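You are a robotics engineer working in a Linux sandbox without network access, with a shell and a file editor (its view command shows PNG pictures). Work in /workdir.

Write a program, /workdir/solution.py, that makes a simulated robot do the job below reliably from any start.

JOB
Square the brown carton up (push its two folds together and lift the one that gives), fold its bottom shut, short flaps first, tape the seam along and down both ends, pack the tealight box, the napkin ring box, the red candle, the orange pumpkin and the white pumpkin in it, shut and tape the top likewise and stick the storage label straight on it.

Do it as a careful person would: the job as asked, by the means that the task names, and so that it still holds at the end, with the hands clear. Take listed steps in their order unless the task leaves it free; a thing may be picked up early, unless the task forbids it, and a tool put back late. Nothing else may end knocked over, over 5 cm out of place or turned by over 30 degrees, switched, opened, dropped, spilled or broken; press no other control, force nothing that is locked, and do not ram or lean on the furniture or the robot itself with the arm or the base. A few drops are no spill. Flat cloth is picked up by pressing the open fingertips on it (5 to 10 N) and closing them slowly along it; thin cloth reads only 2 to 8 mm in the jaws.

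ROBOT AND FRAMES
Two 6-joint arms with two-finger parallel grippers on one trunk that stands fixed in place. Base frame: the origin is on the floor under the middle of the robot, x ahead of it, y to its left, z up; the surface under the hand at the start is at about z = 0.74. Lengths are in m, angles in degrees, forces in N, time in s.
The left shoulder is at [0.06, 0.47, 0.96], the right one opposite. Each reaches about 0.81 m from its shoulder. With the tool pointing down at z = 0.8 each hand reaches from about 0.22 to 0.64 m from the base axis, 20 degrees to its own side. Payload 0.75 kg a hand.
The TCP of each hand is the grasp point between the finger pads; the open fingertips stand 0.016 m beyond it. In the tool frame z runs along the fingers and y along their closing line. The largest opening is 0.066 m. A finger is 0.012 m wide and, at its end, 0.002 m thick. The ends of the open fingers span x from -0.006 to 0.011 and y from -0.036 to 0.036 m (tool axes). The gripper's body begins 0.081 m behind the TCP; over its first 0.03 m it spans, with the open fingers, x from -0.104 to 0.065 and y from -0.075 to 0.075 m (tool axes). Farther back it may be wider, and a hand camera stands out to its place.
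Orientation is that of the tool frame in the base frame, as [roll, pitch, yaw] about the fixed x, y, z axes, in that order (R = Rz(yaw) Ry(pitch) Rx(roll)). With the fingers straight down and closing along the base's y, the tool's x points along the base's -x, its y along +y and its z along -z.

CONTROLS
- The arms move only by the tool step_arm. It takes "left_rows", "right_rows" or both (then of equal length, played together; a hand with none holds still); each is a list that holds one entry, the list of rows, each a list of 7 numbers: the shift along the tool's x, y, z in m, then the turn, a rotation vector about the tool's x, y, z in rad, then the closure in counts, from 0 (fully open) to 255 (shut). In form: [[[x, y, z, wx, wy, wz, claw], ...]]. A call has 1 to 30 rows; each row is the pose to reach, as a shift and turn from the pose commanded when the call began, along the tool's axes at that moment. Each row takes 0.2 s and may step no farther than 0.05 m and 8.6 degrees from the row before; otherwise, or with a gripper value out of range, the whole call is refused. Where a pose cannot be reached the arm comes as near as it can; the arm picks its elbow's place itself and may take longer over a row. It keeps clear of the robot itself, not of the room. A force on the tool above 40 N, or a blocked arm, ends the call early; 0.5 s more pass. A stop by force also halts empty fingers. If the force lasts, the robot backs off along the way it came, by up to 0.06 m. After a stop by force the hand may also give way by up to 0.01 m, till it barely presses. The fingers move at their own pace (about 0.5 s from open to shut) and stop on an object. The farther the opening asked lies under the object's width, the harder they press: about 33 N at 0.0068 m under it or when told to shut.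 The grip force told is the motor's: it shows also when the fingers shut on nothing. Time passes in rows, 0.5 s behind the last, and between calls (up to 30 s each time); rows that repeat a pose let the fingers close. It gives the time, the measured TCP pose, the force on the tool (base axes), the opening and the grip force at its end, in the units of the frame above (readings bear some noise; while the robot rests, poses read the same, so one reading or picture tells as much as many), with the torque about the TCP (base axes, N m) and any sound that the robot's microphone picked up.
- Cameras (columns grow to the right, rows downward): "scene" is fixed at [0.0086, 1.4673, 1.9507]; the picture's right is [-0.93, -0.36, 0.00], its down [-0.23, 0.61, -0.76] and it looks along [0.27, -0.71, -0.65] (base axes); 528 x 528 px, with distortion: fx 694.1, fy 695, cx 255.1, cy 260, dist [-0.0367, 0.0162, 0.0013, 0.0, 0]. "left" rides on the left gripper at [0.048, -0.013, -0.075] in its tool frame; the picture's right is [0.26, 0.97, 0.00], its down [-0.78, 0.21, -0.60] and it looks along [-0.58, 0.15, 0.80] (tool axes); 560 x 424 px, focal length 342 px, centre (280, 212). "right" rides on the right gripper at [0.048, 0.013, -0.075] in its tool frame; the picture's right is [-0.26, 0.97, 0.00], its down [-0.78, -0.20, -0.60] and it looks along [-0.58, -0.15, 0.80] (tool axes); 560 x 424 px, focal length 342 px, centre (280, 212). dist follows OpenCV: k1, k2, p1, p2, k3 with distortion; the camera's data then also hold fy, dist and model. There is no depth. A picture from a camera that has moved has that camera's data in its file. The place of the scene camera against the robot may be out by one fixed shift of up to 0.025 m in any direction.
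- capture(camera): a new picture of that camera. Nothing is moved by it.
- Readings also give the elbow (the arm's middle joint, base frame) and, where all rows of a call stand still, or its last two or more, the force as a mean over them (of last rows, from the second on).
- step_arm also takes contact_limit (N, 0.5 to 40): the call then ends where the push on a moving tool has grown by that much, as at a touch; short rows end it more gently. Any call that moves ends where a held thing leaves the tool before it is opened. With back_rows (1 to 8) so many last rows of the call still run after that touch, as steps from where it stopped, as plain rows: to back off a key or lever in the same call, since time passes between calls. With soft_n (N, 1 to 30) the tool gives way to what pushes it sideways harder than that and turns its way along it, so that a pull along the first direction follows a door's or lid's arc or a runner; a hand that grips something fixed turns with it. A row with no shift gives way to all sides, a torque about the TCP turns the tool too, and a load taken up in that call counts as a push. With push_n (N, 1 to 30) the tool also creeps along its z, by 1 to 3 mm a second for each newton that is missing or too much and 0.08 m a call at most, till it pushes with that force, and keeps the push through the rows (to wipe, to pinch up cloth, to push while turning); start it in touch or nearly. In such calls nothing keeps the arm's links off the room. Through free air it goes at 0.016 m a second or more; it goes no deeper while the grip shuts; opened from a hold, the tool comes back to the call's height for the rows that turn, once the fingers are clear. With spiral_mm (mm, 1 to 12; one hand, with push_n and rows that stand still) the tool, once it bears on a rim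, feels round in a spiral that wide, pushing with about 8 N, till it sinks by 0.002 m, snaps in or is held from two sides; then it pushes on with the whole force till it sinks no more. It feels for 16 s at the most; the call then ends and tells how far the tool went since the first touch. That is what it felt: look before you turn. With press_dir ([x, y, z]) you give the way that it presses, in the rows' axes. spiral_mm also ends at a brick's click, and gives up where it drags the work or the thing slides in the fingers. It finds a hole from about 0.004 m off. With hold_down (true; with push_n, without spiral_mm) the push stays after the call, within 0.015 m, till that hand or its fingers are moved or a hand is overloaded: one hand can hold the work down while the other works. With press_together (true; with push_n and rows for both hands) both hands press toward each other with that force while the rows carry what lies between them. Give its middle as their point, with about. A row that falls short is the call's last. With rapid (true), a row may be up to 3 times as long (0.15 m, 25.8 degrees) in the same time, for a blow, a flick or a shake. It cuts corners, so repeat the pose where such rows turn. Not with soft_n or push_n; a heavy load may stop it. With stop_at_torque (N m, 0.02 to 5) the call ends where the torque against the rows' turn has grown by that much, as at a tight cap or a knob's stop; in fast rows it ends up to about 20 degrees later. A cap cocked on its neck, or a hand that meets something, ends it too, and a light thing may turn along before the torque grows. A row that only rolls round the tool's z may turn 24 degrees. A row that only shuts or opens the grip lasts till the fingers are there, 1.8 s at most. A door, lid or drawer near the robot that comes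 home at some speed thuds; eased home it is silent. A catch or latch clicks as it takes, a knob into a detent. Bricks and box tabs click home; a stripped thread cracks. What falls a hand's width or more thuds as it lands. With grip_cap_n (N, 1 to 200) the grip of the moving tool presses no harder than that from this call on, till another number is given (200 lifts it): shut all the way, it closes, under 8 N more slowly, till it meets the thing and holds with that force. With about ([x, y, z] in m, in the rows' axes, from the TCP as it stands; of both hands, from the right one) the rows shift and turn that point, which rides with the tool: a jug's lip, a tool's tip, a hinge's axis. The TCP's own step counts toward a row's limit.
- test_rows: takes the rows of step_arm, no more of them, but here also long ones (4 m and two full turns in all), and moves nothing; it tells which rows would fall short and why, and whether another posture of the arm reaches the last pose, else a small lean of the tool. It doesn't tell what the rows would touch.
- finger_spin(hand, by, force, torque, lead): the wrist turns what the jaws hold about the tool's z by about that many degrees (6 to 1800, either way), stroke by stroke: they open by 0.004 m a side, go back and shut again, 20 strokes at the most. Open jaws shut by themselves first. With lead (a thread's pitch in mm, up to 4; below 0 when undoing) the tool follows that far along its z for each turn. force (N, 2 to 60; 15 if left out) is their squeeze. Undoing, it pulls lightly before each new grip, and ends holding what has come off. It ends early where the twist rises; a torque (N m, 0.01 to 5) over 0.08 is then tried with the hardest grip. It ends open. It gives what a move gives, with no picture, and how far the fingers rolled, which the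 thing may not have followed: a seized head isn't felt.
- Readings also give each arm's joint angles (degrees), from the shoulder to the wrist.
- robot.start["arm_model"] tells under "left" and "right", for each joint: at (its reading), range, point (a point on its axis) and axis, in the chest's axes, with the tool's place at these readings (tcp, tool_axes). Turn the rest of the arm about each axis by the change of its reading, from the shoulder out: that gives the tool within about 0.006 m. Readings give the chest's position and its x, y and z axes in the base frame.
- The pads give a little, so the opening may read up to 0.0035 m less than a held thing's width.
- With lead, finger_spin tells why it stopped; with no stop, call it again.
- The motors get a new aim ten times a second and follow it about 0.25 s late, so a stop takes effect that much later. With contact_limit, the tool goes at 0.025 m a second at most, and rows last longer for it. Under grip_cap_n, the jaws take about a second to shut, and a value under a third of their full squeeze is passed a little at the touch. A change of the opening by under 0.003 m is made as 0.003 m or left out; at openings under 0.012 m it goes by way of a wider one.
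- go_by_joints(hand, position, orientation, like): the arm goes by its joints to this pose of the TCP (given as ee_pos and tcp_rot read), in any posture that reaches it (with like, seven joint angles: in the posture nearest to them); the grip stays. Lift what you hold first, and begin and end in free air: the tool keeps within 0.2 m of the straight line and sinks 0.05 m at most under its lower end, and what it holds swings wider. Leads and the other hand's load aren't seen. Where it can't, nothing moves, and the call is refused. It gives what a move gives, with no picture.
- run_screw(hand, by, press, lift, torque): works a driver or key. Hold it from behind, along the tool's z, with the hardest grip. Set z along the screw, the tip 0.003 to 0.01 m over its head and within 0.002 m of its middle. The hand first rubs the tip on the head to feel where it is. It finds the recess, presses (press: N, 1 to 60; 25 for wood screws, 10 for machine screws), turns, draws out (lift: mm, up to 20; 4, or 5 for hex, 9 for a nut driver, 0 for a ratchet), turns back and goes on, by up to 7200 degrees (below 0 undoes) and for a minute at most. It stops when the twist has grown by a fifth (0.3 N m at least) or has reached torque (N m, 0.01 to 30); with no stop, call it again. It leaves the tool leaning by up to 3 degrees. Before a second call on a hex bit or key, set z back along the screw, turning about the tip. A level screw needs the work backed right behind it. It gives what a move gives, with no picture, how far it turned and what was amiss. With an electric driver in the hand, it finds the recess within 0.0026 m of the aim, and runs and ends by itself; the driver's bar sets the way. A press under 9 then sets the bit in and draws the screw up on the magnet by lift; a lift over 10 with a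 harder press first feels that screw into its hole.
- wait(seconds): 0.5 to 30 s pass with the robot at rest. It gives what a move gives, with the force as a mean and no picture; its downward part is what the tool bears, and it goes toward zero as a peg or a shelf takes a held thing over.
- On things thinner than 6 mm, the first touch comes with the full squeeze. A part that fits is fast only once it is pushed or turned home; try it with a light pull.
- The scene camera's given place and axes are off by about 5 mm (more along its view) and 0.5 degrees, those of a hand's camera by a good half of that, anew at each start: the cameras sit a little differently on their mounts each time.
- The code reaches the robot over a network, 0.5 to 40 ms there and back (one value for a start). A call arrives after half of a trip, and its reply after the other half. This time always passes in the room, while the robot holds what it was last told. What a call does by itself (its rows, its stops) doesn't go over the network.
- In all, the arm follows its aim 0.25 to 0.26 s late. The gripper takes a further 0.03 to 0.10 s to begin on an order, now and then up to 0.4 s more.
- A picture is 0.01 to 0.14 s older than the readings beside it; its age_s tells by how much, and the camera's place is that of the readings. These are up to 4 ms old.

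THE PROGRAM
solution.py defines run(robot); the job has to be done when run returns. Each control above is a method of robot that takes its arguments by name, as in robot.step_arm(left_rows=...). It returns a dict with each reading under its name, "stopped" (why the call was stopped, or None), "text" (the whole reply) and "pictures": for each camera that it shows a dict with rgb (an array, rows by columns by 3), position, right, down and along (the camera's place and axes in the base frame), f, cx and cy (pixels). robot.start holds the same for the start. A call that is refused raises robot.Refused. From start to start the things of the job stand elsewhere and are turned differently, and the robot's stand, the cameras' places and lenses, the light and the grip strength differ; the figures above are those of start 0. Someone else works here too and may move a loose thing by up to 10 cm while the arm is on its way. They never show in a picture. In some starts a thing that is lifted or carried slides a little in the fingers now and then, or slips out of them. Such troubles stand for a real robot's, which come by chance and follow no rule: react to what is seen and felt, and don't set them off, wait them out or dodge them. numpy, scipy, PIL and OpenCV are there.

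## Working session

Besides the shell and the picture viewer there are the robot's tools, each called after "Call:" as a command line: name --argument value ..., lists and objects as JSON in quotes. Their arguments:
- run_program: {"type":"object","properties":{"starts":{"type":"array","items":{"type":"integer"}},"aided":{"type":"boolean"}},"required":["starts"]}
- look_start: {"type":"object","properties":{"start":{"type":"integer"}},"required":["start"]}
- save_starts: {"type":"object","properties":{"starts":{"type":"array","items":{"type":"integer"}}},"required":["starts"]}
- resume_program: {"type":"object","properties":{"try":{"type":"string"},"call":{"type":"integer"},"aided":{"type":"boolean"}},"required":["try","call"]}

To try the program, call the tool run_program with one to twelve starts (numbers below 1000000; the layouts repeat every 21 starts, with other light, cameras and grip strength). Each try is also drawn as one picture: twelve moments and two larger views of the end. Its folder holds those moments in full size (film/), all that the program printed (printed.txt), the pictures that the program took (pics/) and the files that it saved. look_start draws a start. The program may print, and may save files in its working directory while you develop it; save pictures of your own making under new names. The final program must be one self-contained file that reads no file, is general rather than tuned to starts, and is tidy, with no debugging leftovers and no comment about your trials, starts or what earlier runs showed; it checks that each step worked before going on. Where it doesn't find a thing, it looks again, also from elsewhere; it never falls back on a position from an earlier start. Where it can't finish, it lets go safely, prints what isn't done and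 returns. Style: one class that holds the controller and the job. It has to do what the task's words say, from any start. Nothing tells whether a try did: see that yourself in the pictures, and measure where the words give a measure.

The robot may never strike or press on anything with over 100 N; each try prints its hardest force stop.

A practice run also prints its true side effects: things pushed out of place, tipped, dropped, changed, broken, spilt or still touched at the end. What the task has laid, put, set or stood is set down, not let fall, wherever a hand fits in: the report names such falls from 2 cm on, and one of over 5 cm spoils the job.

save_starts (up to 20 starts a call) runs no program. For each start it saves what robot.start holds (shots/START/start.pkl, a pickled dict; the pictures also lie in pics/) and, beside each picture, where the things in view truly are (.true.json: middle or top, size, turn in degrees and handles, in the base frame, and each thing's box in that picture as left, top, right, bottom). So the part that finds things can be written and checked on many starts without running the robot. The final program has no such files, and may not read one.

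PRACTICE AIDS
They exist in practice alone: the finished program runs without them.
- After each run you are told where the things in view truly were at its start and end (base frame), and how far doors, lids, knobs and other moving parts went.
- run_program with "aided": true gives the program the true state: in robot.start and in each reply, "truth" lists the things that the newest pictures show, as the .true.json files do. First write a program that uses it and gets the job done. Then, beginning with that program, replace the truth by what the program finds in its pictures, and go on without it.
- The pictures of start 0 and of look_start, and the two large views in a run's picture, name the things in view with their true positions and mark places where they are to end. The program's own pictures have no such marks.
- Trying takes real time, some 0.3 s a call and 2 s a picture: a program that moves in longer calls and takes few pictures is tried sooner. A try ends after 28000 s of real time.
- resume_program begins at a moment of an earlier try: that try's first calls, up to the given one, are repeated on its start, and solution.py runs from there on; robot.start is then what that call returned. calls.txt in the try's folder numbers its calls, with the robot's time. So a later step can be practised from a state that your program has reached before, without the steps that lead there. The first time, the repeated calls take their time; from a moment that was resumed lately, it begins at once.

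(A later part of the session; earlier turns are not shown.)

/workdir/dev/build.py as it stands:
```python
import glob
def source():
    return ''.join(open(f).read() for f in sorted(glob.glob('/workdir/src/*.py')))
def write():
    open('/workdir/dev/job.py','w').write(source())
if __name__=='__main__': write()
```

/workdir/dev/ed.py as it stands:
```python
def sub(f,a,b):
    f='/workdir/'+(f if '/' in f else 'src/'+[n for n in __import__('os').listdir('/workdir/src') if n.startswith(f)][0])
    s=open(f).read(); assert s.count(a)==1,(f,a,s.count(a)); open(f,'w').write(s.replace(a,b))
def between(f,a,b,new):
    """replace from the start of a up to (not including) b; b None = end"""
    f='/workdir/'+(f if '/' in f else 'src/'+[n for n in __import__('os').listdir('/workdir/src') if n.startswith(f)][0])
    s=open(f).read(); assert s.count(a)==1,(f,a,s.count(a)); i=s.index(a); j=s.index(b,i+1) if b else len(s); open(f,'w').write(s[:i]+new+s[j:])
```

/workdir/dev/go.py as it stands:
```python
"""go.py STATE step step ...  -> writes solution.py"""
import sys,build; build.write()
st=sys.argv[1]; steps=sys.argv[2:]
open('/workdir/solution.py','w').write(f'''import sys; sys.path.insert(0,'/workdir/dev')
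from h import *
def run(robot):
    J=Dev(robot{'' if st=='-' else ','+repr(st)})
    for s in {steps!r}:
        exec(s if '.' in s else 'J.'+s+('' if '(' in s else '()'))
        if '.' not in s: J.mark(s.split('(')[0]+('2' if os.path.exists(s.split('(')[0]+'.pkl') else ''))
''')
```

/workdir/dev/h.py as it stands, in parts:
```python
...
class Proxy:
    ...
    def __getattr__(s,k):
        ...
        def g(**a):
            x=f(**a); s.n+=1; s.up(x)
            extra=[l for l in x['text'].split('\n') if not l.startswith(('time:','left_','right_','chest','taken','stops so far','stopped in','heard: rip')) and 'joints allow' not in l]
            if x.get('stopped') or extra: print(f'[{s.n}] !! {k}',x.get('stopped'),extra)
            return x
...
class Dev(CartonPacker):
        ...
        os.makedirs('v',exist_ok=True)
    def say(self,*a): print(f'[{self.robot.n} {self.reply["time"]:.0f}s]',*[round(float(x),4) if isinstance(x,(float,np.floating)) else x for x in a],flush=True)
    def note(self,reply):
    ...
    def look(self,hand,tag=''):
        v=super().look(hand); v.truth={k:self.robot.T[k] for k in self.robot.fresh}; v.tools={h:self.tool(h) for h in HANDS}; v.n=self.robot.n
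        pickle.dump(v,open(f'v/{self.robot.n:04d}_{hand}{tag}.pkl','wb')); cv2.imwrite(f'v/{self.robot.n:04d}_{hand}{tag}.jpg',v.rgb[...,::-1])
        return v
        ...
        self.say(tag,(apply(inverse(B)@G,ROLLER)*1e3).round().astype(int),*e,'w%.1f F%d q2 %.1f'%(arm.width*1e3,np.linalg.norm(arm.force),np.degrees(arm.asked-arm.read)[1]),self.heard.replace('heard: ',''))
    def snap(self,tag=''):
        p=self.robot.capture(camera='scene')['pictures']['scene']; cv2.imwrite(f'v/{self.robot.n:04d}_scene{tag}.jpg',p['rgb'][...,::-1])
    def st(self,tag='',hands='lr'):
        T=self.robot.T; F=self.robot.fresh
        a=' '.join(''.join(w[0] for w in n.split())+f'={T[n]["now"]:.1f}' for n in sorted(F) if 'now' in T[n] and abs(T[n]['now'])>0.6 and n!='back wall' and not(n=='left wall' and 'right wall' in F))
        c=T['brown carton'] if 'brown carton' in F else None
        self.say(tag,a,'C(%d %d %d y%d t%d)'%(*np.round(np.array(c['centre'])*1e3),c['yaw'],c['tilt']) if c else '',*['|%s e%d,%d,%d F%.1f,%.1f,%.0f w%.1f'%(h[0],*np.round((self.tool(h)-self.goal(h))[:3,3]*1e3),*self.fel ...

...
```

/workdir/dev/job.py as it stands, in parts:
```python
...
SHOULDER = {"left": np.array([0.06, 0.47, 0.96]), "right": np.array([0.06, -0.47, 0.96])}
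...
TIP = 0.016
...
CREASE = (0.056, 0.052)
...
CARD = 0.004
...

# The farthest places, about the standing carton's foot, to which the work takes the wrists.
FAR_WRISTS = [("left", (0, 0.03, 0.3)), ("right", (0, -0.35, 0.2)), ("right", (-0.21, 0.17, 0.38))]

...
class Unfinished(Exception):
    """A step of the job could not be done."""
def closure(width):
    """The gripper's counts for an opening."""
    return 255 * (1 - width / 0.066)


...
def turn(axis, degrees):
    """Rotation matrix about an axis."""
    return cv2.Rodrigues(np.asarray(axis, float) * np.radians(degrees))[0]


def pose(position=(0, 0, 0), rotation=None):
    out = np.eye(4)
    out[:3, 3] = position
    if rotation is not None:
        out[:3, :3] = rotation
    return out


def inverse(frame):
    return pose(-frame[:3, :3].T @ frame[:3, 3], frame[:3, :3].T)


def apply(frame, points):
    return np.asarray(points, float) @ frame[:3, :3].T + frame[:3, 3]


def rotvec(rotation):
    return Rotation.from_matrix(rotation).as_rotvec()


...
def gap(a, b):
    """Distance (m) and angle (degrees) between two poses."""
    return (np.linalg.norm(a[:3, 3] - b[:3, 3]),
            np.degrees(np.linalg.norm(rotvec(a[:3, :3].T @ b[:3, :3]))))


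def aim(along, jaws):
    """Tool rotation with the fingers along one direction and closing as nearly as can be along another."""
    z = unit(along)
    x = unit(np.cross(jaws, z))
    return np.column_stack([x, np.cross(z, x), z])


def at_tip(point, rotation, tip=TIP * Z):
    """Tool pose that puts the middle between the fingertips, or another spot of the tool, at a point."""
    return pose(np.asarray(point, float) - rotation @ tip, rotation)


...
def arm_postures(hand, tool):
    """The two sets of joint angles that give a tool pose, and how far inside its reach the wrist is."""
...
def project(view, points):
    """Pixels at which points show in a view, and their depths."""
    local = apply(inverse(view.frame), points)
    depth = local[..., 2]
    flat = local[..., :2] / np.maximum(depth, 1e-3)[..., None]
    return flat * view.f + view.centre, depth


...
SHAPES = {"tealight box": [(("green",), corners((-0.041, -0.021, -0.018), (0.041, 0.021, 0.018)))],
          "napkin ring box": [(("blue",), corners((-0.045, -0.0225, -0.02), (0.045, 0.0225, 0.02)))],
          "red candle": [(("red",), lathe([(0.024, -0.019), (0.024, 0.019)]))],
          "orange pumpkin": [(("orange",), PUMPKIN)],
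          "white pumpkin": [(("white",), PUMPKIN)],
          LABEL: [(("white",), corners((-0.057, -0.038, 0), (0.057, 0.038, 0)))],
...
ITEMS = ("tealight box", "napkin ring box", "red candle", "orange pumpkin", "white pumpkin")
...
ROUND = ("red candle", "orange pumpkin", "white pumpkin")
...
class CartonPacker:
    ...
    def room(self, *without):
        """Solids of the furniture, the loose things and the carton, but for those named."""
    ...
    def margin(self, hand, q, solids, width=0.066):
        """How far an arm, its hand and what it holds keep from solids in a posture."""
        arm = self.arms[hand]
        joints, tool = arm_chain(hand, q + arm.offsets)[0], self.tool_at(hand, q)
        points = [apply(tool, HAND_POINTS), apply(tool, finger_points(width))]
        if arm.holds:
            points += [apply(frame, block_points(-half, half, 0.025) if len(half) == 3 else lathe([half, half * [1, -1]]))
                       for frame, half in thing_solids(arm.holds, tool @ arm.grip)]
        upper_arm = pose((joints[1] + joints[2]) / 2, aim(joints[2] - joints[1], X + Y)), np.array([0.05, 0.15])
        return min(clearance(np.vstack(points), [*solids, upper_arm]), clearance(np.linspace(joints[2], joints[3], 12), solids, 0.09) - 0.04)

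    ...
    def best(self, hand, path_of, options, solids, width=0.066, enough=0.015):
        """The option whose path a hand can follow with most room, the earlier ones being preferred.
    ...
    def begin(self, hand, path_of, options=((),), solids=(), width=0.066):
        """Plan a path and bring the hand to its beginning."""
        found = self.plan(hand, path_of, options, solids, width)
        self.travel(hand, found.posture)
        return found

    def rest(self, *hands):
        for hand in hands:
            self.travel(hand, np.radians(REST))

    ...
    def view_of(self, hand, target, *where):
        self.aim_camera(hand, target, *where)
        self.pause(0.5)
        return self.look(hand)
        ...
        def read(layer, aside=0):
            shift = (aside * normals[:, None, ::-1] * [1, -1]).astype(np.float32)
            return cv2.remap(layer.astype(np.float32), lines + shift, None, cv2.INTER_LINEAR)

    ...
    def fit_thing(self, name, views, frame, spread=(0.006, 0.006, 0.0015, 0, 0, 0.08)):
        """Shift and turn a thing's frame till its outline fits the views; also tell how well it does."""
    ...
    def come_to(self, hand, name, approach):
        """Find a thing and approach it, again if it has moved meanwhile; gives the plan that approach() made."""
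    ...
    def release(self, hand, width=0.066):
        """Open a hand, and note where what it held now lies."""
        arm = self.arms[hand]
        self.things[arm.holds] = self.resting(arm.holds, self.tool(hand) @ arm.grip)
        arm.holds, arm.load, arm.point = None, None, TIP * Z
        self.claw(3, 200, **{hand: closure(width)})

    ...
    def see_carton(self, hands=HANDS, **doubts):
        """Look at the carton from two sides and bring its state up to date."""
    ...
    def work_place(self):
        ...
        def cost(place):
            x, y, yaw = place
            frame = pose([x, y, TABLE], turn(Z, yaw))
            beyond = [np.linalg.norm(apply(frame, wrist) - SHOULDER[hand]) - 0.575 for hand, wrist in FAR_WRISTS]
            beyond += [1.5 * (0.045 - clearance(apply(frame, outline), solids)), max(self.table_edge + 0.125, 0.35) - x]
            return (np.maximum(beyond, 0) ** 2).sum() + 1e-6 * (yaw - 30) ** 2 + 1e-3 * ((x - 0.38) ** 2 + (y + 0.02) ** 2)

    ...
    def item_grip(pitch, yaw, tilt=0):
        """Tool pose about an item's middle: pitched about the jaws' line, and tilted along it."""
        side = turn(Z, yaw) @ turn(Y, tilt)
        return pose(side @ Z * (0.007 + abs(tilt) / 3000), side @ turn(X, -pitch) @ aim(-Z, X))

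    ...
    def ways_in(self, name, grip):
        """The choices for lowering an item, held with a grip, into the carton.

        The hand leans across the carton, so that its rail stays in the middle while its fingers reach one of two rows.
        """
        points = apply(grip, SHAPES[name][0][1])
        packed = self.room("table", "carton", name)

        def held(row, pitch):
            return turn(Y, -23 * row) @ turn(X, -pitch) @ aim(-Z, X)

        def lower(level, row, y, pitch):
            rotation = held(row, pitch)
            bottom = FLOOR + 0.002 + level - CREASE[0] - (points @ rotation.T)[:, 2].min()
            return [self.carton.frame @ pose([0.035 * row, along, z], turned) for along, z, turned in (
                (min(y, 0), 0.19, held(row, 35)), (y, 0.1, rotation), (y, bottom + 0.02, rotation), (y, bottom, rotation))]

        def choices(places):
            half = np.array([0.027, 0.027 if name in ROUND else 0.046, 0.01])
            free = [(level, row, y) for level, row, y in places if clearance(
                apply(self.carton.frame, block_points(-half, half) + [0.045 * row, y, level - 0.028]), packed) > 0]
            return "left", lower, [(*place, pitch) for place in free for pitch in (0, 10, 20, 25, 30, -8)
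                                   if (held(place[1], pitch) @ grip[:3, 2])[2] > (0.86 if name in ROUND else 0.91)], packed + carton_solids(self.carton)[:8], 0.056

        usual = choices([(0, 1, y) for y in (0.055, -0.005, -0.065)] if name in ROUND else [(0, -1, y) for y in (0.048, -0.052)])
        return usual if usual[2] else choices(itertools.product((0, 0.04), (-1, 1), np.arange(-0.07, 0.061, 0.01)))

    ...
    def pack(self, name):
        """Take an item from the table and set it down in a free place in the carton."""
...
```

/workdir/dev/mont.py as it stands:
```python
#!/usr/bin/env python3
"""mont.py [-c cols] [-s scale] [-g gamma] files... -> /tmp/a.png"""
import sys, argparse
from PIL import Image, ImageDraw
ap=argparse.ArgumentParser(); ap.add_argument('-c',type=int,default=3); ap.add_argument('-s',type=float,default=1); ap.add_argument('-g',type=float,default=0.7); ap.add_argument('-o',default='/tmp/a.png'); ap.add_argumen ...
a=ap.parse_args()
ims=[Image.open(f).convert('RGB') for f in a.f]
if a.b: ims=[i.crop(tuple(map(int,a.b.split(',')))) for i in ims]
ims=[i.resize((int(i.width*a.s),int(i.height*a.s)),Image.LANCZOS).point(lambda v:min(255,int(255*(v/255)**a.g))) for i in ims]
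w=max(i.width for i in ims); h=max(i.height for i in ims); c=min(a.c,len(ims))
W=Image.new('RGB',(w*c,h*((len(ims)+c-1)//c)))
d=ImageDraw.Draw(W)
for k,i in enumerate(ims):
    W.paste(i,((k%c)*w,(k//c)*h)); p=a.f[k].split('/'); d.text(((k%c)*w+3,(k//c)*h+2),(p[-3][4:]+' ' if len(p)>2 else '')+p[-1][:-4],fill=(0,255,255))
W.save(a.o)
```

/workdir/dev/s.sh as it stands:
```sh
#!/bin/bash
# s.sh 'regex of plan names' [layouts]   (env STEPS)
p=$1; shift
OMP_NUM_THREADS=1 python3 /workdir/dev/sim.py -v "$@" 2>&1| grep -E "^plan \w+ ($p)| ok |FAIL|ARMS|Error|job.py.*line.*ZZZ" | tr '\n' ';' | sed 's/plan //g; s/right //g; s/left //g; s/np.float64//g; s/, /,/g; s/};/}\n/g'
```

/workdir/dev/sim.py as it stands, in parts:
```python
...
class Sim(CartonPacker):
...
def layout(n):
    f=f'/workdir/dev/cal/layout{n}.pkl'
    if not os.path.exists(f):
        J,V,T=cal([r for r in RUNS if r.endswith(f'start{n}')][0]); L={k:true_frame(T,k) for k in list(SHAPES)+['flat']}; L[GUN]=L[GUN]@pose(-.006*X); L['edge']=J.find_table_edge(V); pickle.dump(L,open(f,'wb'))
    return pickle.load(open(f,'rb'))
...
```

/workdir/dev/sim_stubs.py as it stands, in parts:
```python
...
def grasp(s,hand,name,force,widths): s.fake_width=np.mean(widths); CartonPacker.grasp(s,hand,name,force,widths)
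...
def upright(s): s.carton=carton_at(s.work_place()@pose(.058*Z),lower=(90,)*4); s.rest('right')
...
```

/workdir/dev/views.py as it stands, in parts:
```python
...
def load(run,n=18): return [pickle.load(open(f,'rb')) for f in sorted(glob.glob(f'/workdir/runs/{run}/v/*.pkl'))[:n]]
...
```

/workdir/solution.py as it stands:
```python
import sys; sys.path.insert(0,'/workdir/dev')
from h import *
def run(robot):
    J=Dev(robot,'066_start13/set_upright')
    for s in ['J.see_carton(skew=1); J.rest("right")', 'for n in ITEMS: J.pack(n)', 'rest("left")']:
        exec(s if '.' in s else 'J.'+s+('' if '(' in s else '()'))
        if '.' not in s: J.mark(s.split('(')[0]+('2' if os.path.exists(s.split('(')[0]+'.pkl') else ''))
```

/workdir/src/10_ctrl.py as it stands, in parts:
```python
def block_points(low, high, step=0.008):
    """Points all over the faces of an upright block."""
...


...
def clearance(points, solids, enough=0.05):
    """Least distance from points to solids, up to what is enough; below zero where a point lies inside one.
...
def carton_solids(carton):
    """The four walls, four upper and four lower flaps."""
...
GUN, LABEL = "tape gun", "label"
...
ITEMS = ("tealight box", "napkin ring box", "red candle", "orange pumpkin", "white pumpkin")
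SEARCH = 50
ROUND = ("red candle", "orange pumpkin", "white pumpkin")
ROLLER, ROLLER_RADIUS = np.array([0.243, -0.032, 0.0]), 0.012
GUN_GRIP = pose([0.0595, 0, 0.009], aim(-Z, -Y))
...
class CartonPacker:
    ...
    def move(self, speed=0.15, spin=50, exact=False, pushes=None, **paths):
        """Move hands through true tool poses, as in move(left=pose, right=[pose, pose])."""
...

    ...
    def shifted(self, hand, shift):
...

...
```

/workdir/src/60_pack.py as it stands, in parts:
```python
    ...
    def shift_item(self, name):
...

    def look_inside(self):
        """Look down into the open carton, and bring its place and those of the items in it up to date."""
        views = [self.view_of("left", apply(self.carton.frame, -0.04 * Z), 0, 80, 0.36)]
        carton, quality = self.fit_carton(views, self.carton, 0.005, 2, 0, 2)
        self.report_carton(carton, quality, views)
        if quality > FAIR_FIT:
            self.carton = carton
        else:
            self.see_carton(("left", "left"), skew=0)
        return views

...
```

```bash
cd /workdir/dev && python3 - <<'E'
from ed import *
sub('60','(0.055, -0.005, -0.065)] if name in ROUND else [(0, -1, y) for y in (0.048, -0.052)])','(0.06, 0.004, -0.054, -0.062)] if name in ROUND else [(0, -1, y) for y in (0.048, -0.05)])')
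sub('60','''            half = np.array([0.027, 0.027 if name in ROUND else 0.046, 0.01])
            free = [(level, row, y) for level, row, y in places if clearance(
                apply(self.carton.frame, block_points(-half, half) + [0.045 * row, y, level - 0.028]), packed) > 0]
''','''            free = [(level, row, y) for level, row, y in places if clearance(
                apply(self.carton.frame @ pose([0.045 * row, y, level - 0.026], turn(Z, 90)), block_points(-half, half)), packed) > 0]
''')
sub('60','''        points = apply(grip, SHAPES[name][0][1])
''','''        points, half = apply(grip, SHAPES[name][0][1]), SHAPES[name][0][1].max(0)
''')
sub('60','(0, 10, 20, 25, 30, -8)','(0, 10, 20, 25, 30, -6)')
import build; build.write()
E
STEPS='upright;pack_all' ./s.sh 'shift|lower'
```

```text
lower [0,-1,0.048,0] 6;lower [0,-1,-0.05,25] 1;lower [0,1,0.004,20] 2;lower [0,1,0.06,-6] 3;lower [0,1,-0.054,25] -1;5 ok t=153 calls=77 cpu=8 {'wp': '0.39,-0.04,30','lower': -1}
lower [0,-1,-0.05,25] 1;lower [0,-1,0.048,0] 6;lower [0,1,0.004,10] 4;lower [0,1,0.06,-6] 3;lower [0,1,-0.054,20] -1;0 ok t=162 calls=77 cpu=9 {'wp': '0.40,-0.02,30','lower': -1}
lower [0,-1,0.048,0] 6;shift [(40,120,-22)] 50;shift [(40,120,-22),array([0.567,0.23 ,0.76 ]),0.002] 44;lower [0,-1,-0.05,25] 1;lower [0,1,0.004,10] 5;lower [0,1,0.06,-6] 3;shift [(0,20,0)] 19;shift [(0,20,0),array([0.417,0.26 ,0.759]),0.002] 19;2 FAIL pack_all: the hand has no reach for its take t=151 calls=78 cpu=9 {'wp': '0.41,-0.04,35','lower': 1}
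lower [0,-1,0.048,0] 6;lower [0,-1,-0.05,20] -1;lower [0,1,0.004,10] 5;lower [0,1,0.06,-6] 3;lower [0,1,-0.054,20] -1;4 ok t=152 calls=76 cpu=10 {'wp': '0.38,-0.02,30','lower': -1}
lower [0,-1,0.048,0] 6;lower [0,-1,-0.05,20] -1;lower [0,1,0.004,10] 5;lower [0,1,0.06,-6] 3;lower [0,1,-0.054,20] -1;7 ok t=156 calls=77 cpu=8 {'wp': '0.40,-0.02,30','lower': -1}
lower [0,-1,-0.05,25] 1;lower [0,-1,0.048,0] 6;lower [0,1,0.004,10] 4;lower [0,1,0.06,-6] 3;lower [0,1,-0.054,25] -1;8 ok t=165 calls=77 cpu=9 {'wp': '0.35,-0.06,30','lower': -1}
shift [(20,250,12)] 12;shift [(20,250,12),array([0.606,0.35 ,0.758]),0.048] 12;lower [0,-1,0.048,0] 6;lower [0,-1,-0.05,20] -1;lower [0,1,0.004,10] 5;lower [0,1,0.06,-6] 3;lower [0,1,-0.054,20] -1;9 ok t=168 calls=85 cpu=9 {'wp': '0.40,-0.02,30','lower': -1}
lower [0,-1,0.048,0] 6;lower [0,-1,-0.05,25] 1;lower [0,1,0.004,0] 5;lower [0,1,0.06,-6] 3;lower [0,1,-0.054,20] -1;13 ok t=153 calls=76 cpu=9 {'wp': '0.38,-0.02,30','lower': -1}
shift [(40,240,22)] -2;16 FAIL pack_all: the hand has no room for its shift t=6 calls=5 cpu=2 {'wp': '0.35,0.06,35','shift': -2}
lower [0,-1,-0.05,25] 1;lower [0,-1,0.048,0] 6;lower [0,1,0.004,10] 4;lower [0,1,0.06,-6] 3;lower [0,1,-0.054,20] -1;18 ok t=159 calls=77 cpu=8 {'wp': '0.39,-0.03,30','lower': -1,'take': 2}
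lower [0,-1,0.048,0] 6;lower [0,-1,-0.05,20] -1;lower [0,1,0.004,0] 5;lower [0,1,0.06,-6] 3;lower [0,1,-0.054,20] -1;20 ok t=153 calls=76 cpu=8 {'wp': '0.39,-0.02,30','lower': -1}
```

```bash
cd /workdir/dev && cat > x_pack.py <<'E'
from sim import *
J=Sim(layout(2)); J.say=lambda *a:0; J.step='x'; J.upright()
for n in ITEMS[:4]: J.pack(n)
name=ITEMS[4]; C=carton_solids(J.carton)
h,f,opts,sol,w=J.ways_in(name,inverse(J.item_grip(20,90)))
for o in opts:
    r=[J.best(h,f,[o],s,w) for s in (C[0:8:2],C[1:8:2],J.room('table','carton',name))]
    print(o,[round(x.room*1e3) if x else None for x in r],[round(arm_postures('left',t)[1]*1e3) for t in f(*o)])
E
python3 x_pack.py; python3 - <<'E'
import pickle,glob
for f in sorted(glob.glob('/workdir/dev/cal/layout*.pkl')): print(f[-7:],round(pickle.load(open(f,'rb'))['edge'],3),end=' ')
E
python3 layouts.py >/dev/null
```

```text
(0, 1, -0.054, 0) [None, None, None] [19, -79, -69, -68]
(0, 1, -0.054, 10) [None, None, None] [19, -45, -34, -34]
(0, 1, -0.054, 20) [None, None, None] [19, -10, 0, 0]
(0, 1, -0.054, 25) [1, -5, 0] [19, 7, 16, 16]
(0, 1, -0.054, 30) [-1, -6, 0] [19, 24, 32, 32]
(0, 1, -0.062, 0) [None, None, None] [11, -87, -77, -76]
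(0, 1, -0.062, 10) [None, None, None] [11, -53, -42, -42]
(0, 1, -0.062, 20) [None, None, None] [11, -18, -8, -8]
(0, 1, -0.062, 25) [None, None, None] [11, -1, 8, 8]
(0, 1, -0.062, 30) [-1, -8, -1] [11, 16, 24, 24]
ut0.pkl 0.275 t13.pkl 0.215 t16.pkl 0.212 t18.pkl 0.218 ut2.pkl 0.317 t20.pkl 0.26 ut4.pkl 0.215 ut5.pkl 0.266 ut7.pkl 0.266 ut8.pkl 0.218 ut9.pkl 0.266 
```

View /tmp/a.png

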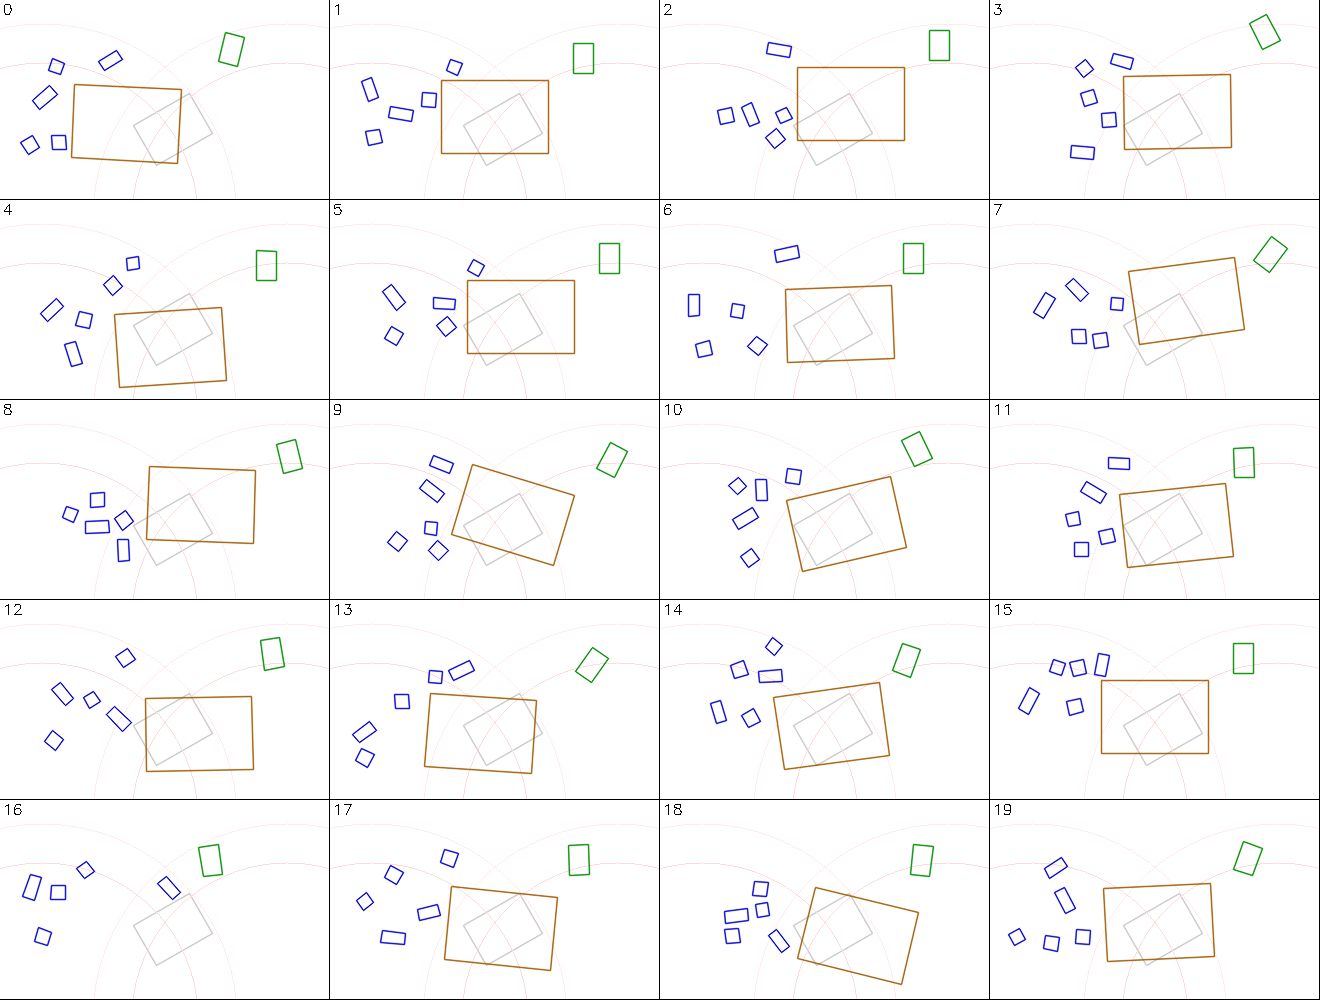

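```bash
cd /workdir/dev && python3 - <<'E'
from ed import *
sub('15','solids, 0.09) - 0.04)','solids, 0.085) - 0.035)')
sub('60','''    def look_inside(self)''','''    def clear_way(self):
        """Bring items aside that the standing carton would cut off from the left hand."""
        for name in ITEMS:
            way = np.linspace(SHOULDER["left"][:2], self.things[name][:2, 3])
            if np.linalg.norm(way - WORK_PLACE, axis=1).min() < 0.16:
                self.shift_item(name)

    def look_inside(self)''')
sub('00','''# The farthest places, about''','''# Where the carton best stands, and the farthest places, about''')
sub('00','''about the standing carton's foot, to which the work takes the wrists.
''','''about its foot, to which the work takes the wrists.
WORK_PLACE = np.array([0.38, -0.02])
''')
sub('40','((x - 0.38) ** 2 + (y + 0.02) ** 2)','((WORK_PLACE - [x, y]) ** 2).sum()')
import build; build.write()
E
ls ../runs/035_start5 ../runs/037_start5; cat ../runs/035_start5/solution.py ../runs/037_start5/solution.py
```

```text
../runs/035_start5:
calls.txt
film
film.png
label.pkl
log.pk
pics
printed.txt
solution.py
v

../runs/037_start5:
calls.txt
film
film.png
held.pkl
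log.pk
pics
printed.txt
solution.py
v
import sys; sys.path.insert(0,'/workdir/dev')
from h import *
def run(robot):
    J=Dev(robot,'005_start5/cal')
    print(J.robot.T['storage label'],J.robot.T['label feeder'])
    def cam(h,eye,at,down): return pose(eye,aim(np.array(at)-eye,down))@inverse(J.arms[h].mount)
    def lab(tag):
        J.look('right'); J.snap(); t=J.robot.T['storage label']; J.say(tag,t['centre'],t['yaw'],t['tilt'],t['size'],J.felt('right').round(1),J.arms['right'].width)
    J.swing(right=J.posture('right',cam('right',[0.63,-0.12,0.97],[0.82,-0.08,0.82],-Z),np.radians(SURVEY[0]))); J.note(J.robot.wait(seconds=.5)); J.look('right')
    R=turn(Y,35)@aim(X,Z)
    def at(p,back=0): return at_tip(np.array(p)-back*R[:,2],R)
    P=[0.632,-0.436,0.811]
    J.arms['right'].claw=170
    J.swing(right=J.posture('right',at(P,0.1),np.radians(SURVEY[0]))); lab('far')
    J.move(right=[at([0.59,-0.436,0.825]),at([0.605,-0.436,0.815])],exact=True,speed=0.06); J.move(right=at(P),exact=True,speed=0.03); lab('in')
    J.claw(right=SHUT); lab('shut')
    J.move(right=at([0.62,-0.436,0.83]),speed=0.03); lab('pull')
    J.move(right=at([0.58,-0.436,0.92]),speed=0.05); lab('up')
    J.mark('label')
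import sys; sys.path.insert(0,'/workdir/dev')
from h import *
def run(robot):
    J=Dev(robot,'035_start5/label')
    def lab(tag):
        J.snap(); t=J.robot.T['storage label']; J.say(tag,t['centre'],t['yaw'],t['tilt'],t['foot_top_z'],J.felt('right').round(1),J.felt('left').round(1),J.arms['right'].width,((J.tool('right')-J.goal('right'))[:3,3]*1e3).round())
    def at(y,z,p): return at_tip([0.44,y+0.12,0.754+z],turn(Z,90)@turn(Y,p)@aim(X,Z))
    def lf(y,z,x=0.44): return at_tip([x,y+0.12,0.754+z],turn(X,-35)@aim(-Z,X))
    J.move(right=J.shifted('right',[-0.03,0,0.05]))
    J.swing(right=J.posture_for('right',[at(-0.21,0.15,20),at(-0.21,0.01,47)]),left=J.posture_for('left',[lf(-0.1,0.1),lf(-0.16,0)])); lab('over')
    J.move(right=at(-0.21,0.07,20),speed=0.05); 
    J.move(right=[at(-0.213,0.05,25),at(-0.218,0.025,38),at(-0.22,0.01,47)],speed=0.03); lab('down')
    J.move(left=lf(-0.165,0.03)); J.move(left=lf(-0.165,0.0),speed=0.03); J.press(left=-8*Z); lab('held'); J.look('left')
    J.mark('held')
    J.claw(right=190); lab('open')
    for d in (0.005,0.01,0.02,0.03,0.045):
        J.move(right=at(-0.22-d,0.01,47),speed=0.03); lab(d)
    J.look('left')
    J.move(right=at(-0.28,0.06,47),speed=0.03); lab('out')
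    J.move(left=lf(-0.165,0.05),speed=0.03,pushes={'left':0*Z}); lab('off');  J.look('left'); J.look('right')
```

```bash
cd /workdir && ls runs/035_start5/v runs/037_start5/v | tr '\n' ' '; cat runs/037_start5/printed.txt | cut -c1-150; cd runs; python3 ../dev/mont.py -c 3 -s 0.8 $(ls 035_start5/v/*right.jpg | sed -n '1p;3p;6p') $(ls 037_start5/v/*left.jpg)
```

```text
runs/035_start5/v: 0042_right.jpg 0042_right.pkl 0044_right.jpg 0044_right.pkl 0045_scene.jpg 0049_right.jpg 0049_right.pkl 0050_scene.jpg 0052_right.jpg 0052_right.pkl 0053_scene.jpg 0055_right.jpg 0055_right.pkl 0056_scene.jpg 0058_right.jpg 0058_right.pkl 0059_scene.jpg  runs/037_start5/v: 0063_scene.jpg 0066_scene.jpg 0070_scene.jpg 0071_left.jpg 0071_left.pkl 0074_scene.jpg 0076_scene.jpg 0078_scene.jpg 0080_scene.jpg 0082_scene.jpg 0084_scene.jpg 0085_left.jpg 0085_left.pkl 0087_scene.jpg 0089_scene.jpg 0090_left.jpg 0090_left.pkl 0091_right.jpg 0091_right.pkl resumed 60 70.9 70.9
[63 76s] over [0.434, -0.056, 0.88] 0.0 35 [0.851, 0.909] [ 0.9  1.2 -0.5] [ 1.2 -1.4 -7.5] 0.0001 [-0.  2.  0.]
[66 81s] down [0.437, -0.059, 0.766] -1.0 1 [0.751, 0.781] [ 2.6  2.6 11.1] [ 1.1 -1.3 -5.2] 0.0001 [1. 3. 8.]
[70 85s] held [0.437, -0.059, 0.766] -1.0 0 [0.751, 0.781] [3.4 3.6 9.9] [-1.6  2.8 14.1] 0.0001 [2. 4. 8.]
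[72 86s] MARK held
[74 88s] open [0.437, -0.062, 0.763] -1.0 3 [0.751, 0.774] [1.2 1.4 1.7] [-1.6  2.8 15.9] 0.0171 [2. 3. 7.]
[76 88s] 0.005 [0.437, -0.064, 0.759] -1.0 3 [0.751, 0.767] [ 0.9  1.4 -2.5] [-1.6  2.8 15.9] 0.0171 [1. 2. 3.]
[78 89s] 0.01 [0.437, -0.065, 0.753] -1.0 3 [0.751, 0.756] [ 0.5  0.9 -3.4] [-1.6  2.8 15.9] 0.0171 [-0.  0.  1.]
[80 90s] 0.02 [0.437, -0.065, 0.753] -1.0 3 [0.751, 0.756] [ 0.7  1.1 -3.2] [-1.6  2.8 15.9] 0.0171 [-0.  1. -1.]
[82 91s] 0.03 [0.437, -0.065, 0.753] -1.0 3 [0.751, 0.756] [ 1.2  1.5 -2.1] [-1.6  2.8 15.9] 0.0171 [-0.  0. -1.]
[84 92s] 0.045 [0.437, -0.065, 0.753] -1.0 3 [0.751, 0.755] [ 0.   0.8 -2.8] [-1.6  2.8 15.9] 0.0171 [-0.  2. -0.]
[87 94s] out [0.437, -0.065, 0.753] -1.0 3 [0.751, 0.755] [2.8 2.5 1.8] [-1.6  2.8 15.9] 0.0171 [ 0. -0. -2.]
[89 97s] off [0.434, -0.062, 0.753] 0.0 2 [0.751, 0.755] [2.8 2.5 1.9] [-0.6  1.   0.2] 0.0171 [ 0. -1. -2.]
```

View /tmp/a.png

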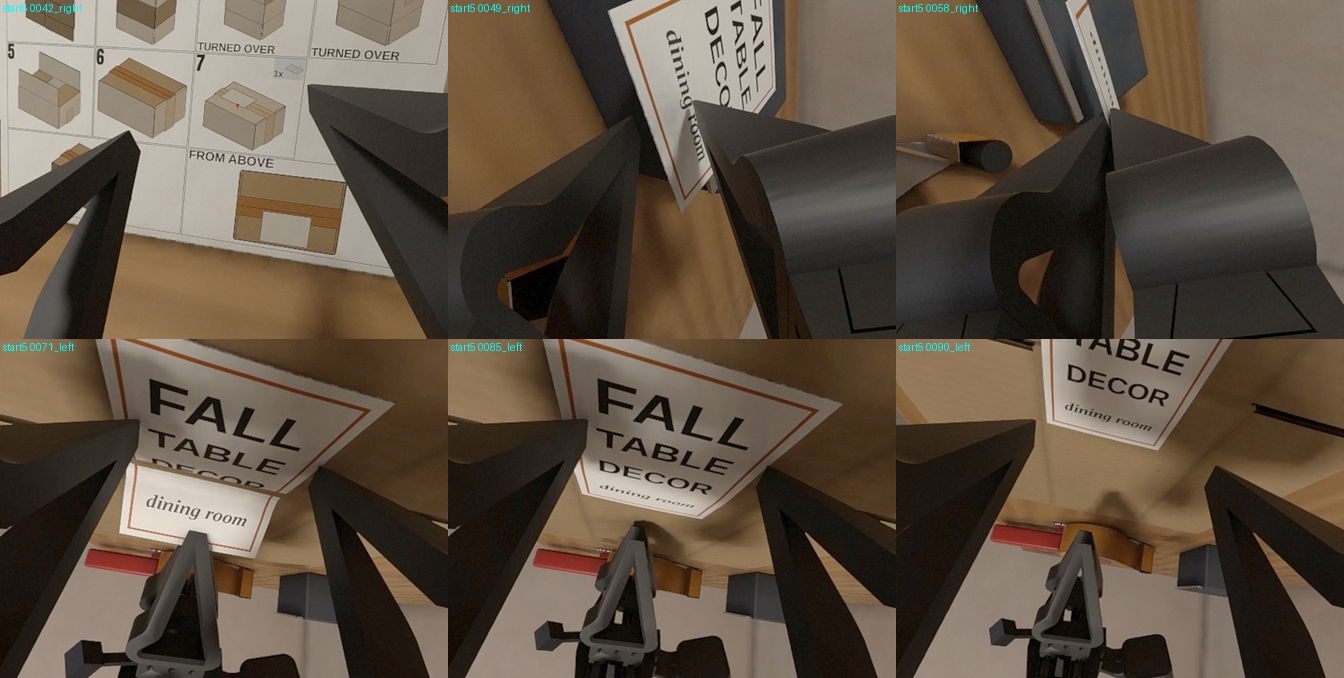

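```bash
cd /workdir/dev && cat > ../src/70_label.py <<'E'

    # ---------------------------------------------------------------- the label

    def fetch_label(self):
        """Pinch the label's free end and draw it off its feeder."""
        arm = self.arms["right"]

        def peel(yaw, pitch):
            rotation = turn(Y, pitch) @ turn(Z, yaw) @ aim(X, Z)
            return [self.things[LABEL] @ at_tip([x, 0, z], rotation)
                    for x, z in ((-0.1, 0.03), (-0.07, 0), (-0.043, -0.004), (-0.055, 0.015), (-0.1, 0.13))]

        arm.claw, arm.point = closure(0.022), TIP * Z
        options = list(itertools.product((0, 15, -15, 30, -30), (35, 40, 45, 50)))
        plan = self.come_to("right", LABEL, lambda: self.begin("right", peel, options, self.room(LABEL), 0.022))
        place = self.things[LABEL]
        for tool in plan.path[1:3]:
            self.move(0.04, exact=True, right=tool)
        self.grasp("right", LABEL, 200, (-0.002, 0.004))
        arm.grip = inverse(at_tip([-0.043, 0, 0], turn(Y, -DROOP) @ turn(Z, plan.option[0]) @ aim(X, Z)))
        self.move(0.04, right=plan.path[3:])
        frame, quality = self.fit_thing(LABEL, [self.look("right")], place, (0.002, 0.002, 0.001, 0, 0, 0.02))
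        self.report_label("left behind", quality)
        if quality > 0.45:
            arm.holds, self.things[LABEL] = None, frame
            raise Unfinished("the label stays on its feeder")

    def stick_label(self):
        """Lay the label on the top along the seam, hold it down while the fingers leave it, and press it on all over."""
        arm = self.arms["right"]
        self.see_carton(("left", "left"), skew=0, flaps=0)
        if not arm.holds:
            self.fetch_label()
        top = self.carton.frame @ pose((CREASE[0] + CARD / 2) * Z, turn(Z, 90))

        def lay(aside):
            return [top @ at_tip([x, aside, z], turn(Y, pitch + DROOP), -0.043 * X) @ inverse(arm.grip) for x, z, pitch in (
                (-0.028, 0.11, 20), (-0.028, 0.07, 20), (-0.031, 0.05, 25), (-0.036, 0.025, 38), (-0.038, 0.012, 47),
                (-0.08, 0.012, 47), (-0.12, 0.07, 47))]

        def bear(x, lean=35):
            return [top @ at_tip([x, aside, z], turn(Y, lean) @ aim(-Z, -Y)) for z in (0.035, 0.014, 0.004)]

        def dab(x):
            self.move(0.06, pushes={"left": 0 * Z}, left=[self.shifted("left", 0.01 * Z), bear(x)[1]])
            self.move(0.03, pushes={"left": -8 * Z}, left=[bear(x)[2]] * 3)

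        aside, = self.begin("right", lay, [(-0.044,), (0.044,)], self.room("carton")).option
        frame = self.tool("right") @ arm.grip
        views = [self.view_of("left", frame[:3, 3], 0, 55, 0.25)]
        frame, quality = self.fit_thing(LABEL, views, frame, (0.003, 0.006, 0, 0, 0, 0.12))
        self.report_label("in hand", quality, frame, views)
        if quality > 0.3:
            arm.grip = inverse(self.tool("right")) @ frame
        path = lay(aside)
        self.arms["left"].claw, self.arms["left"].point = closure(0.045), TIP * Z
        self.begin("left", bear, [(0.09,)])
        self.move(0.05, exact=True, right=path[:2])
        self.move(0.03, 20, right=path[2:5])
        self.report_label("laid")
        dab(0.017)
        self.release("right", 0.017)
        self.move(0.03, right=path[5:])
        self.report_label("left")
        for x in (0.047, 0.03, 0, -0.03, -0.047):
            dab(x)
        self.move(0.06, pushes={"left": 0 * Z}, left=self.shifted("left", 0.05 * Z))
        wanted = self.things[LABEL] = top @ pose(aside * Y)
        self.rest("right")
        views = [self.view_of("left", wanted[:3, 3], 0, 70, 0.25)]
        frame, quality = self.fit_thing(LABEL, views, wanted, (0.008, 0.008, 0.001, 0, 0, 0.1))
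        self.report_label("stuck", quality, frame, views)
        if quality < 0.3 or gap(frame, wanted)[1] > 8:
            raise Unfinished("the label is not straight on the top")
E
python3 - <<'E'
from ed import *
sub('10','SEARCH = 50\n','SEARCH = 50\nDROOP = 12\n') if 'SEARCH = 50' in open('/workdir/src/10_ctrl.py').read() else sub('00','SEARCH = 50\n','SEARCH = 50\nDROOP = 12\n')
sub('dev/h.py','''    def snap(self''','''    def report_label(self,tag,q=0,frame=None,views=()):
        if not views: self.snap()
        t=self.robot.T.get('storage label'); arm=self.arms['right']; e=''
        if t:
            F=self.tool('right')@arm.grip if arm.holds and tag!='laid' else self.carton.frame@pose(.058*Z,turn(Z,90))
            e=(apply(inverse(F),t['centre'])*1e3).round(),'tilt',t['tilt'],'y%.0f'%((t['yaw']-np.degrees(np.arctan2(F[1,1],F[0,1]))+45)%90-45)
        if frame is not None: D=inverse(F)@frame if t else frame; e=(*e,'fit',(D[:3,3]*1e3).round(),np.degrees(rotvec(D[:3,:3])).round(1))
        for v in views:
            im=np.ascontiguousarray(v.rgb[...,::-1]); cv2.polylines(im,[cv2.convexHull(project(v,apply(frame,SHAPES[LABEL][0][1]))[0].round().astype(np.int32))],True,(255,0,0)); cv2.imwrite(f'v/{v.n:04d}_fit.jpg',im)
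        self.say('label',tag,'q%.2f'%q,*e)
    def snap(self''')
import build; build.write()
E
cat >> sim_stubs.py <<'E'
Sim.report_label=lambda *a:0
Sim.fit_thing=lambda s,name,views,frame,*a:(frame,.4)
def closed(s):
    s.upright(); s.carton.upper[:]=90
    for n in ITEMS: s.things.pop(n)
Sim.closed=closed
E
STEPS='closed;stick_label' ./s.sh 'peel|lay|bear'
```

```text
peel [15,40] 4;lay [0.044] 42;bear [0.09] 50;5 ok t=69 calls=37 cpu=2 {'wp': '0.39,-0.04,30'}
peel [0,40] 5;lay [-0.044] 42;bear [0.09] 50;0 ok t=68 calls=36 cpu=2 {'wp': '0.40,-0.02,30'}
peel [15,40] 4;lay [0.044] 42;bear [0.09] 50;2 ok t=70 calls=37 cpu=2 {'wp': '0.41,-0.04,35'}
peel [0,40] 5;lay [-0.044] 42;bear [0.09] 50;4 ok t=69 calls=37 cpu=2 {'wp': '0.38,-0.02,30'}
peel [0,35] 6;lay [-0.044] 42;bear [0.09] 50;7 ok t=70 calls=37 cpu=2 {'wp': '0.40,-0.02,30'}
peel [0,35] 6;lay [-0.044] 42;bear [0.09] 50;8 ok t=69 calls=37 cpu=2 {'wp': '0.35,-0.06,30'}
peel [0,40] 5;lay [-0.044] 42;bear [0.09] 50;9 ok t=70 calls=37 cpu=2 {'wp': '0.40,-0.02,30'}
peel [0,40] 5;lay [-0.044] 42;bear [0.09] 50;13 ok t=68 calls=36 cpu=2 {'wp': '0.38,-0.02,30'}
peel [0,40] 5;lay [-0.044] 42;bear [0.09] 50;16 ok t=71 calls=37 cpu=3 {'wp': '0.35,0.06,35'}
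peel [0,35] 6;lay [-0.044] 42;bear [0.09] 50;18 ok t=69 calls=37 cpu=2 {'wp': '0.39,-0.03,30'}
peel [0,40] 5;lay [-0.044] 42;bear [0.09] 50;20 ok t=68 calls=37 cpu=2 {'wp': '0.39,-0.02,30'}
```

```bash
cd /workdir/dev && python3 - <<'E'
from ed import *
sub('dev/h.py',''' else x for x in a],flush=True)''',''' else x for x in a],flush=True,file=open('log.txt','a'))''')
sub('dev/h.py','''print(f'[{s.n}] !! {k}',x.get('stopped'),extra)''','''[print(f'[{s.n}] !! {k}',x.get('stopped'),extra,file=f,flush=True) for f in (sys.stdout,open('log.txt','a'))]''')
sub('dev/h.py',"""if 'now' in T[n] and abs(T[n]['now'])>0.6""","""if 'now' in T[n] and abs(T[n]['now'])>0.6 and not('bottom' in n and abs(T[n]['now']-90)<.6)""")
E
python3 go.py 066_start13/set_upright 'J.see_carton(skew=1); J.rest("right")' 'for n in ITEMS: J.pack(n)' 'rest("left")' fold_short_flaps fold_long_flaps tape_seam return_gun stick_label
```

```text
(no output)
```

Call:
resume_program --try "066_start13" --call 327 --aided true

```text
start 13: the program crashed; ended at 707 s after 92 calls; force stops 0; side effects: none; picture: runs/069_start13/film.png
truly, at the start (base frame, m): brown carton middle [0.391, 0.14, 0.742], turned -94.0 degrees; tealight box middle [0.391, 0.502, 0.758], turned -53.0 degrees; brown carton inside top [0.342, 0.143, 0.828], turned -94.0 degrees; napkin ring box middle [0.628, 0.128, 0.76], turned 115.0 degrees; red candle middle [0.603, 0.229, 0.761], turned -4.0 degrees; orange pumpkin middle [0.509, 0.358, 0.762], turned 2.0 degrees; white pumpkin middle [0.293, 0.501, 0.762], turned -118.0 degrees; storage label middle [0.649, -0.373, 0.815], turned -125.0 degrees; brown carton back wall middle [0.379, -0.03, 0.752], turned to 178.0 degrees (shut 90.0, open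 0.0); brown carton back bottom flap middle [0.281, -0.023, 0.752], turned to 0.0 degrees (shut 90.0, open 0.0); brown carton back top flap middle [0.478, -0.037, 0.752], turned to 0.0 degrees (shut 90.0, open 0.0); brown carton front bottom flap middle [0.293, 0.147, 0.742], turned to 0.0 degrees (shut 90.0, open 0.0); brown carton left wall middle [0.394, 0.175, 0.749], turned to 2.0 degrees (shut 90.0, open 0.0); brown carton left bottom flap middle [0.299, 0.181, 0.749], turned to 0.0 degrees (shut 90.0, open 0.0); brown carton front top flap middle [0.49, 0.133, 0.742], turned to 0.0 degrees (shut 90.0, open 0.0); brown carton left top flap middle [0.488, 0.168, 0.749], turned to 0.0 degrees (shut 90.0, open 0.0)
truly, at the end (base frame, m): brown carton middle [0.452, 0.024, 0.797], turned -60.0 degrees; tealight box middle [0.317, -0.001, 0.765], turned -60.0 degrees; brown carton inside top [0.377, -0.02, 0.748], turned -60.0 degrees; napkin ring box middle [0.364, -0.088, 0.767], turned 125.0 degrees; red candle middle [0.413, 0.004, 0.764], turned 26.0 degrees; orange pumpkin middle [0.389, 0.057, 0.77], turned 40.0 degrees; white pumpkin middle [0.293, 0.501, 0.762], turned -118.0 degrees; storage label middle [0.649, -0.373, 0.815], turned -125.0 degrees; brown carton left top flap middle [0.317, 0.082, 0.892], turned to -0.0 degrees (shut 90.0, open 0.0); brown carton back top flap middle [0.306, -0.069, 0.896], turned to -0.1 degrees (shut 90.0, open 0.0); brown carton front top flap middle [0.451, 0.024, 0.896], turned to 1.2 degrees (shut 90.0, open 0.0); brown carton right top flap middle [0.441, -0.127, 0.892], turned to 0.0 degrees (shut 90.0, open 0.0); brown carton left wall middle [0.317, 0.082, 0.797], turned to 87.7 degrees (shut 90.0, open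 0.0); brown carton back wall middle [0.306, -0.069, 0.797], turned to 92.3 degrees (shut 90.0, open 0.0); brown carton right wall middle [0.441, -0.127, 0.797], turned to 87.7 degrees (shut 90.0, open 0.0); brown carton left bottom flap middle [0.34, 0.046, 0.746], turned to 89.9 degrees (shut 90.0, open 0.0)
truly, parts that move: brown carton back wall turns from 90 (shut) to 0 (open) degrees: 178 at the start, 92.3 to 178 on the way, 92.3 at the end; brown carton back bottom flap turns from 90 (shut) to 0 (open) degrees: 0 at the start, 0 to 90.2 on the way, 90.2 at the end; brown carton back top flap turns from 90 (shut) to 0 (open) degrees: 0 at the start, -0.1 to 0 on the way, -0.1 at the end; brown carton front bottom flap turns from 90 (shut) to 0 (open) degrees: 0 at the start, 0 to 90.2 on the way, 90.2 at the end; brown carton left wall turns from 90 (shut) to 0 (open) degrees: 2 at the start, 2 to 87.7 on the way, 87.7 at the end; brown carton left bottom flap turns from 90 (shut) to 0 (open) degrees: 0 at the start, 0 to 89.9 on the way, 89.9 at the end; brown carton front top flap turns from 90 (shut) to 0 (open) degrees: 0 at the start, 0 to 1.2 on the way, 1.2 at the end; brown carton left top flap turns from 90 (shut) to 0 (open) degrees: 0 at the start, 0 to 0 on the way, -0 at the end
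resumed 327 548.0 548.0
Traceback (most recent call last):
  File "solution.py", line 6, in run
    exec(s if '.' in s else 'J.'+s+('' if '(' in s else '()'))
    ~~~~^^^^^^^^^^^^^^^^^^^^^^^^^^^^^^^^^^^^^^^^^^^^^^^^^^^^^^
  File "<string>", line 1, in <module>
  File "/workdir/dev/job.py", line 1733, in pack
    raise Unfinished(f"the {name} is not to be seen in the carton")
job.Unfinished: the orange pumpkin is not to be seen in the carton
```

```bash
cd /workdir/runs/069_start13; grep -E "see|grasp|plan|carton q| in " log.txt | cut -c1-120 | tail -22; python3 ../../dev/mont.py -c 2 -s 1 $(ls v/*left.jpg | tail -4 | sed -n '1p;4p')
```

```text
[375 628s] carton q0.60 err [-0.  3.  3.] y-0.2 skew 2.4 [ 2. -0.  0. -1.]
[375 628s] see napkin ring box m0.89 q0.69 [-2.  1. -0.] y-1
[378 633s] see red candle m0.93 q0.85 [-1.  3. -2.] y4
[378 633s] plan left take [0, 0] 50
[382 639s] see red candle m0.00 q0.81 [-1.  3. -1.] y4
[384 643s] grasp red candle 0.047 8.7
[385 645s] plan left lower [0, 1, 0.004, 0] 4
[389 656s] in ftf=1.2 rw=87.7 C(452 24 797 y-60 t90) |l e-1,0,0 F-0.7,0.8,1 w47.0
[391 659s] in ftf=1.2 rw=87.7 C(452 24 797 y-60 t90) |l e0,-1,-1 F0.5,-0.9,-5 w47.0
[392 660s] in ftf=1.2 rw=87.7 C(452 24 797 y-60 t90) |l e-1,1,0 F0.2,-0.5,-4 w47.0
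[397 668s] carton q0.62 err [0. 3. 5.] y-0.5 skew 2.4 [2. 0. 0. 1.]
[397 668s] see red candle m0.99 q0.78 [-0.  3.  2.] y-26
[400 673s] see orange pumpkin m0.88 q0.77 [-3.  2. -2.] y-2
[400 673s] plan left take [0, 0] 50
[402 678s] see orange pumpkin m0.00 q0.54 [-1.  2. -3.] y-2
[404 682s] grasp orange pumpkin 0.0527 9.7
[405 683s] plan left lower [0, 1, 0.06, -6] 1
[409 693s] in ftf=1.2 lw=87.7 C(452 24 797 y-60 t90) |l e0,0,-1 F-0.4,0.2,1 w52.7
[413 697s] in ftf=1.2 lw=87.7 C(452 24 797 y-60 t90) |l e0,0,1 F0.6,-0.2,-4 w52.7
[414 698s] in ftf=1.2 lw=87.7 C(452 24 797 y-60 t90) |l e-1,0,2 F-0.6,1.2,-3 w52.7
[419 707s] carton q0.63 err [0. 3. 6.] y-0.2 skew 2.4 [2. 0. 1. 2.]
[419 707s] see orange pumpkin m0.03 q0.28 [ 1.  3. -3.] y-40
```

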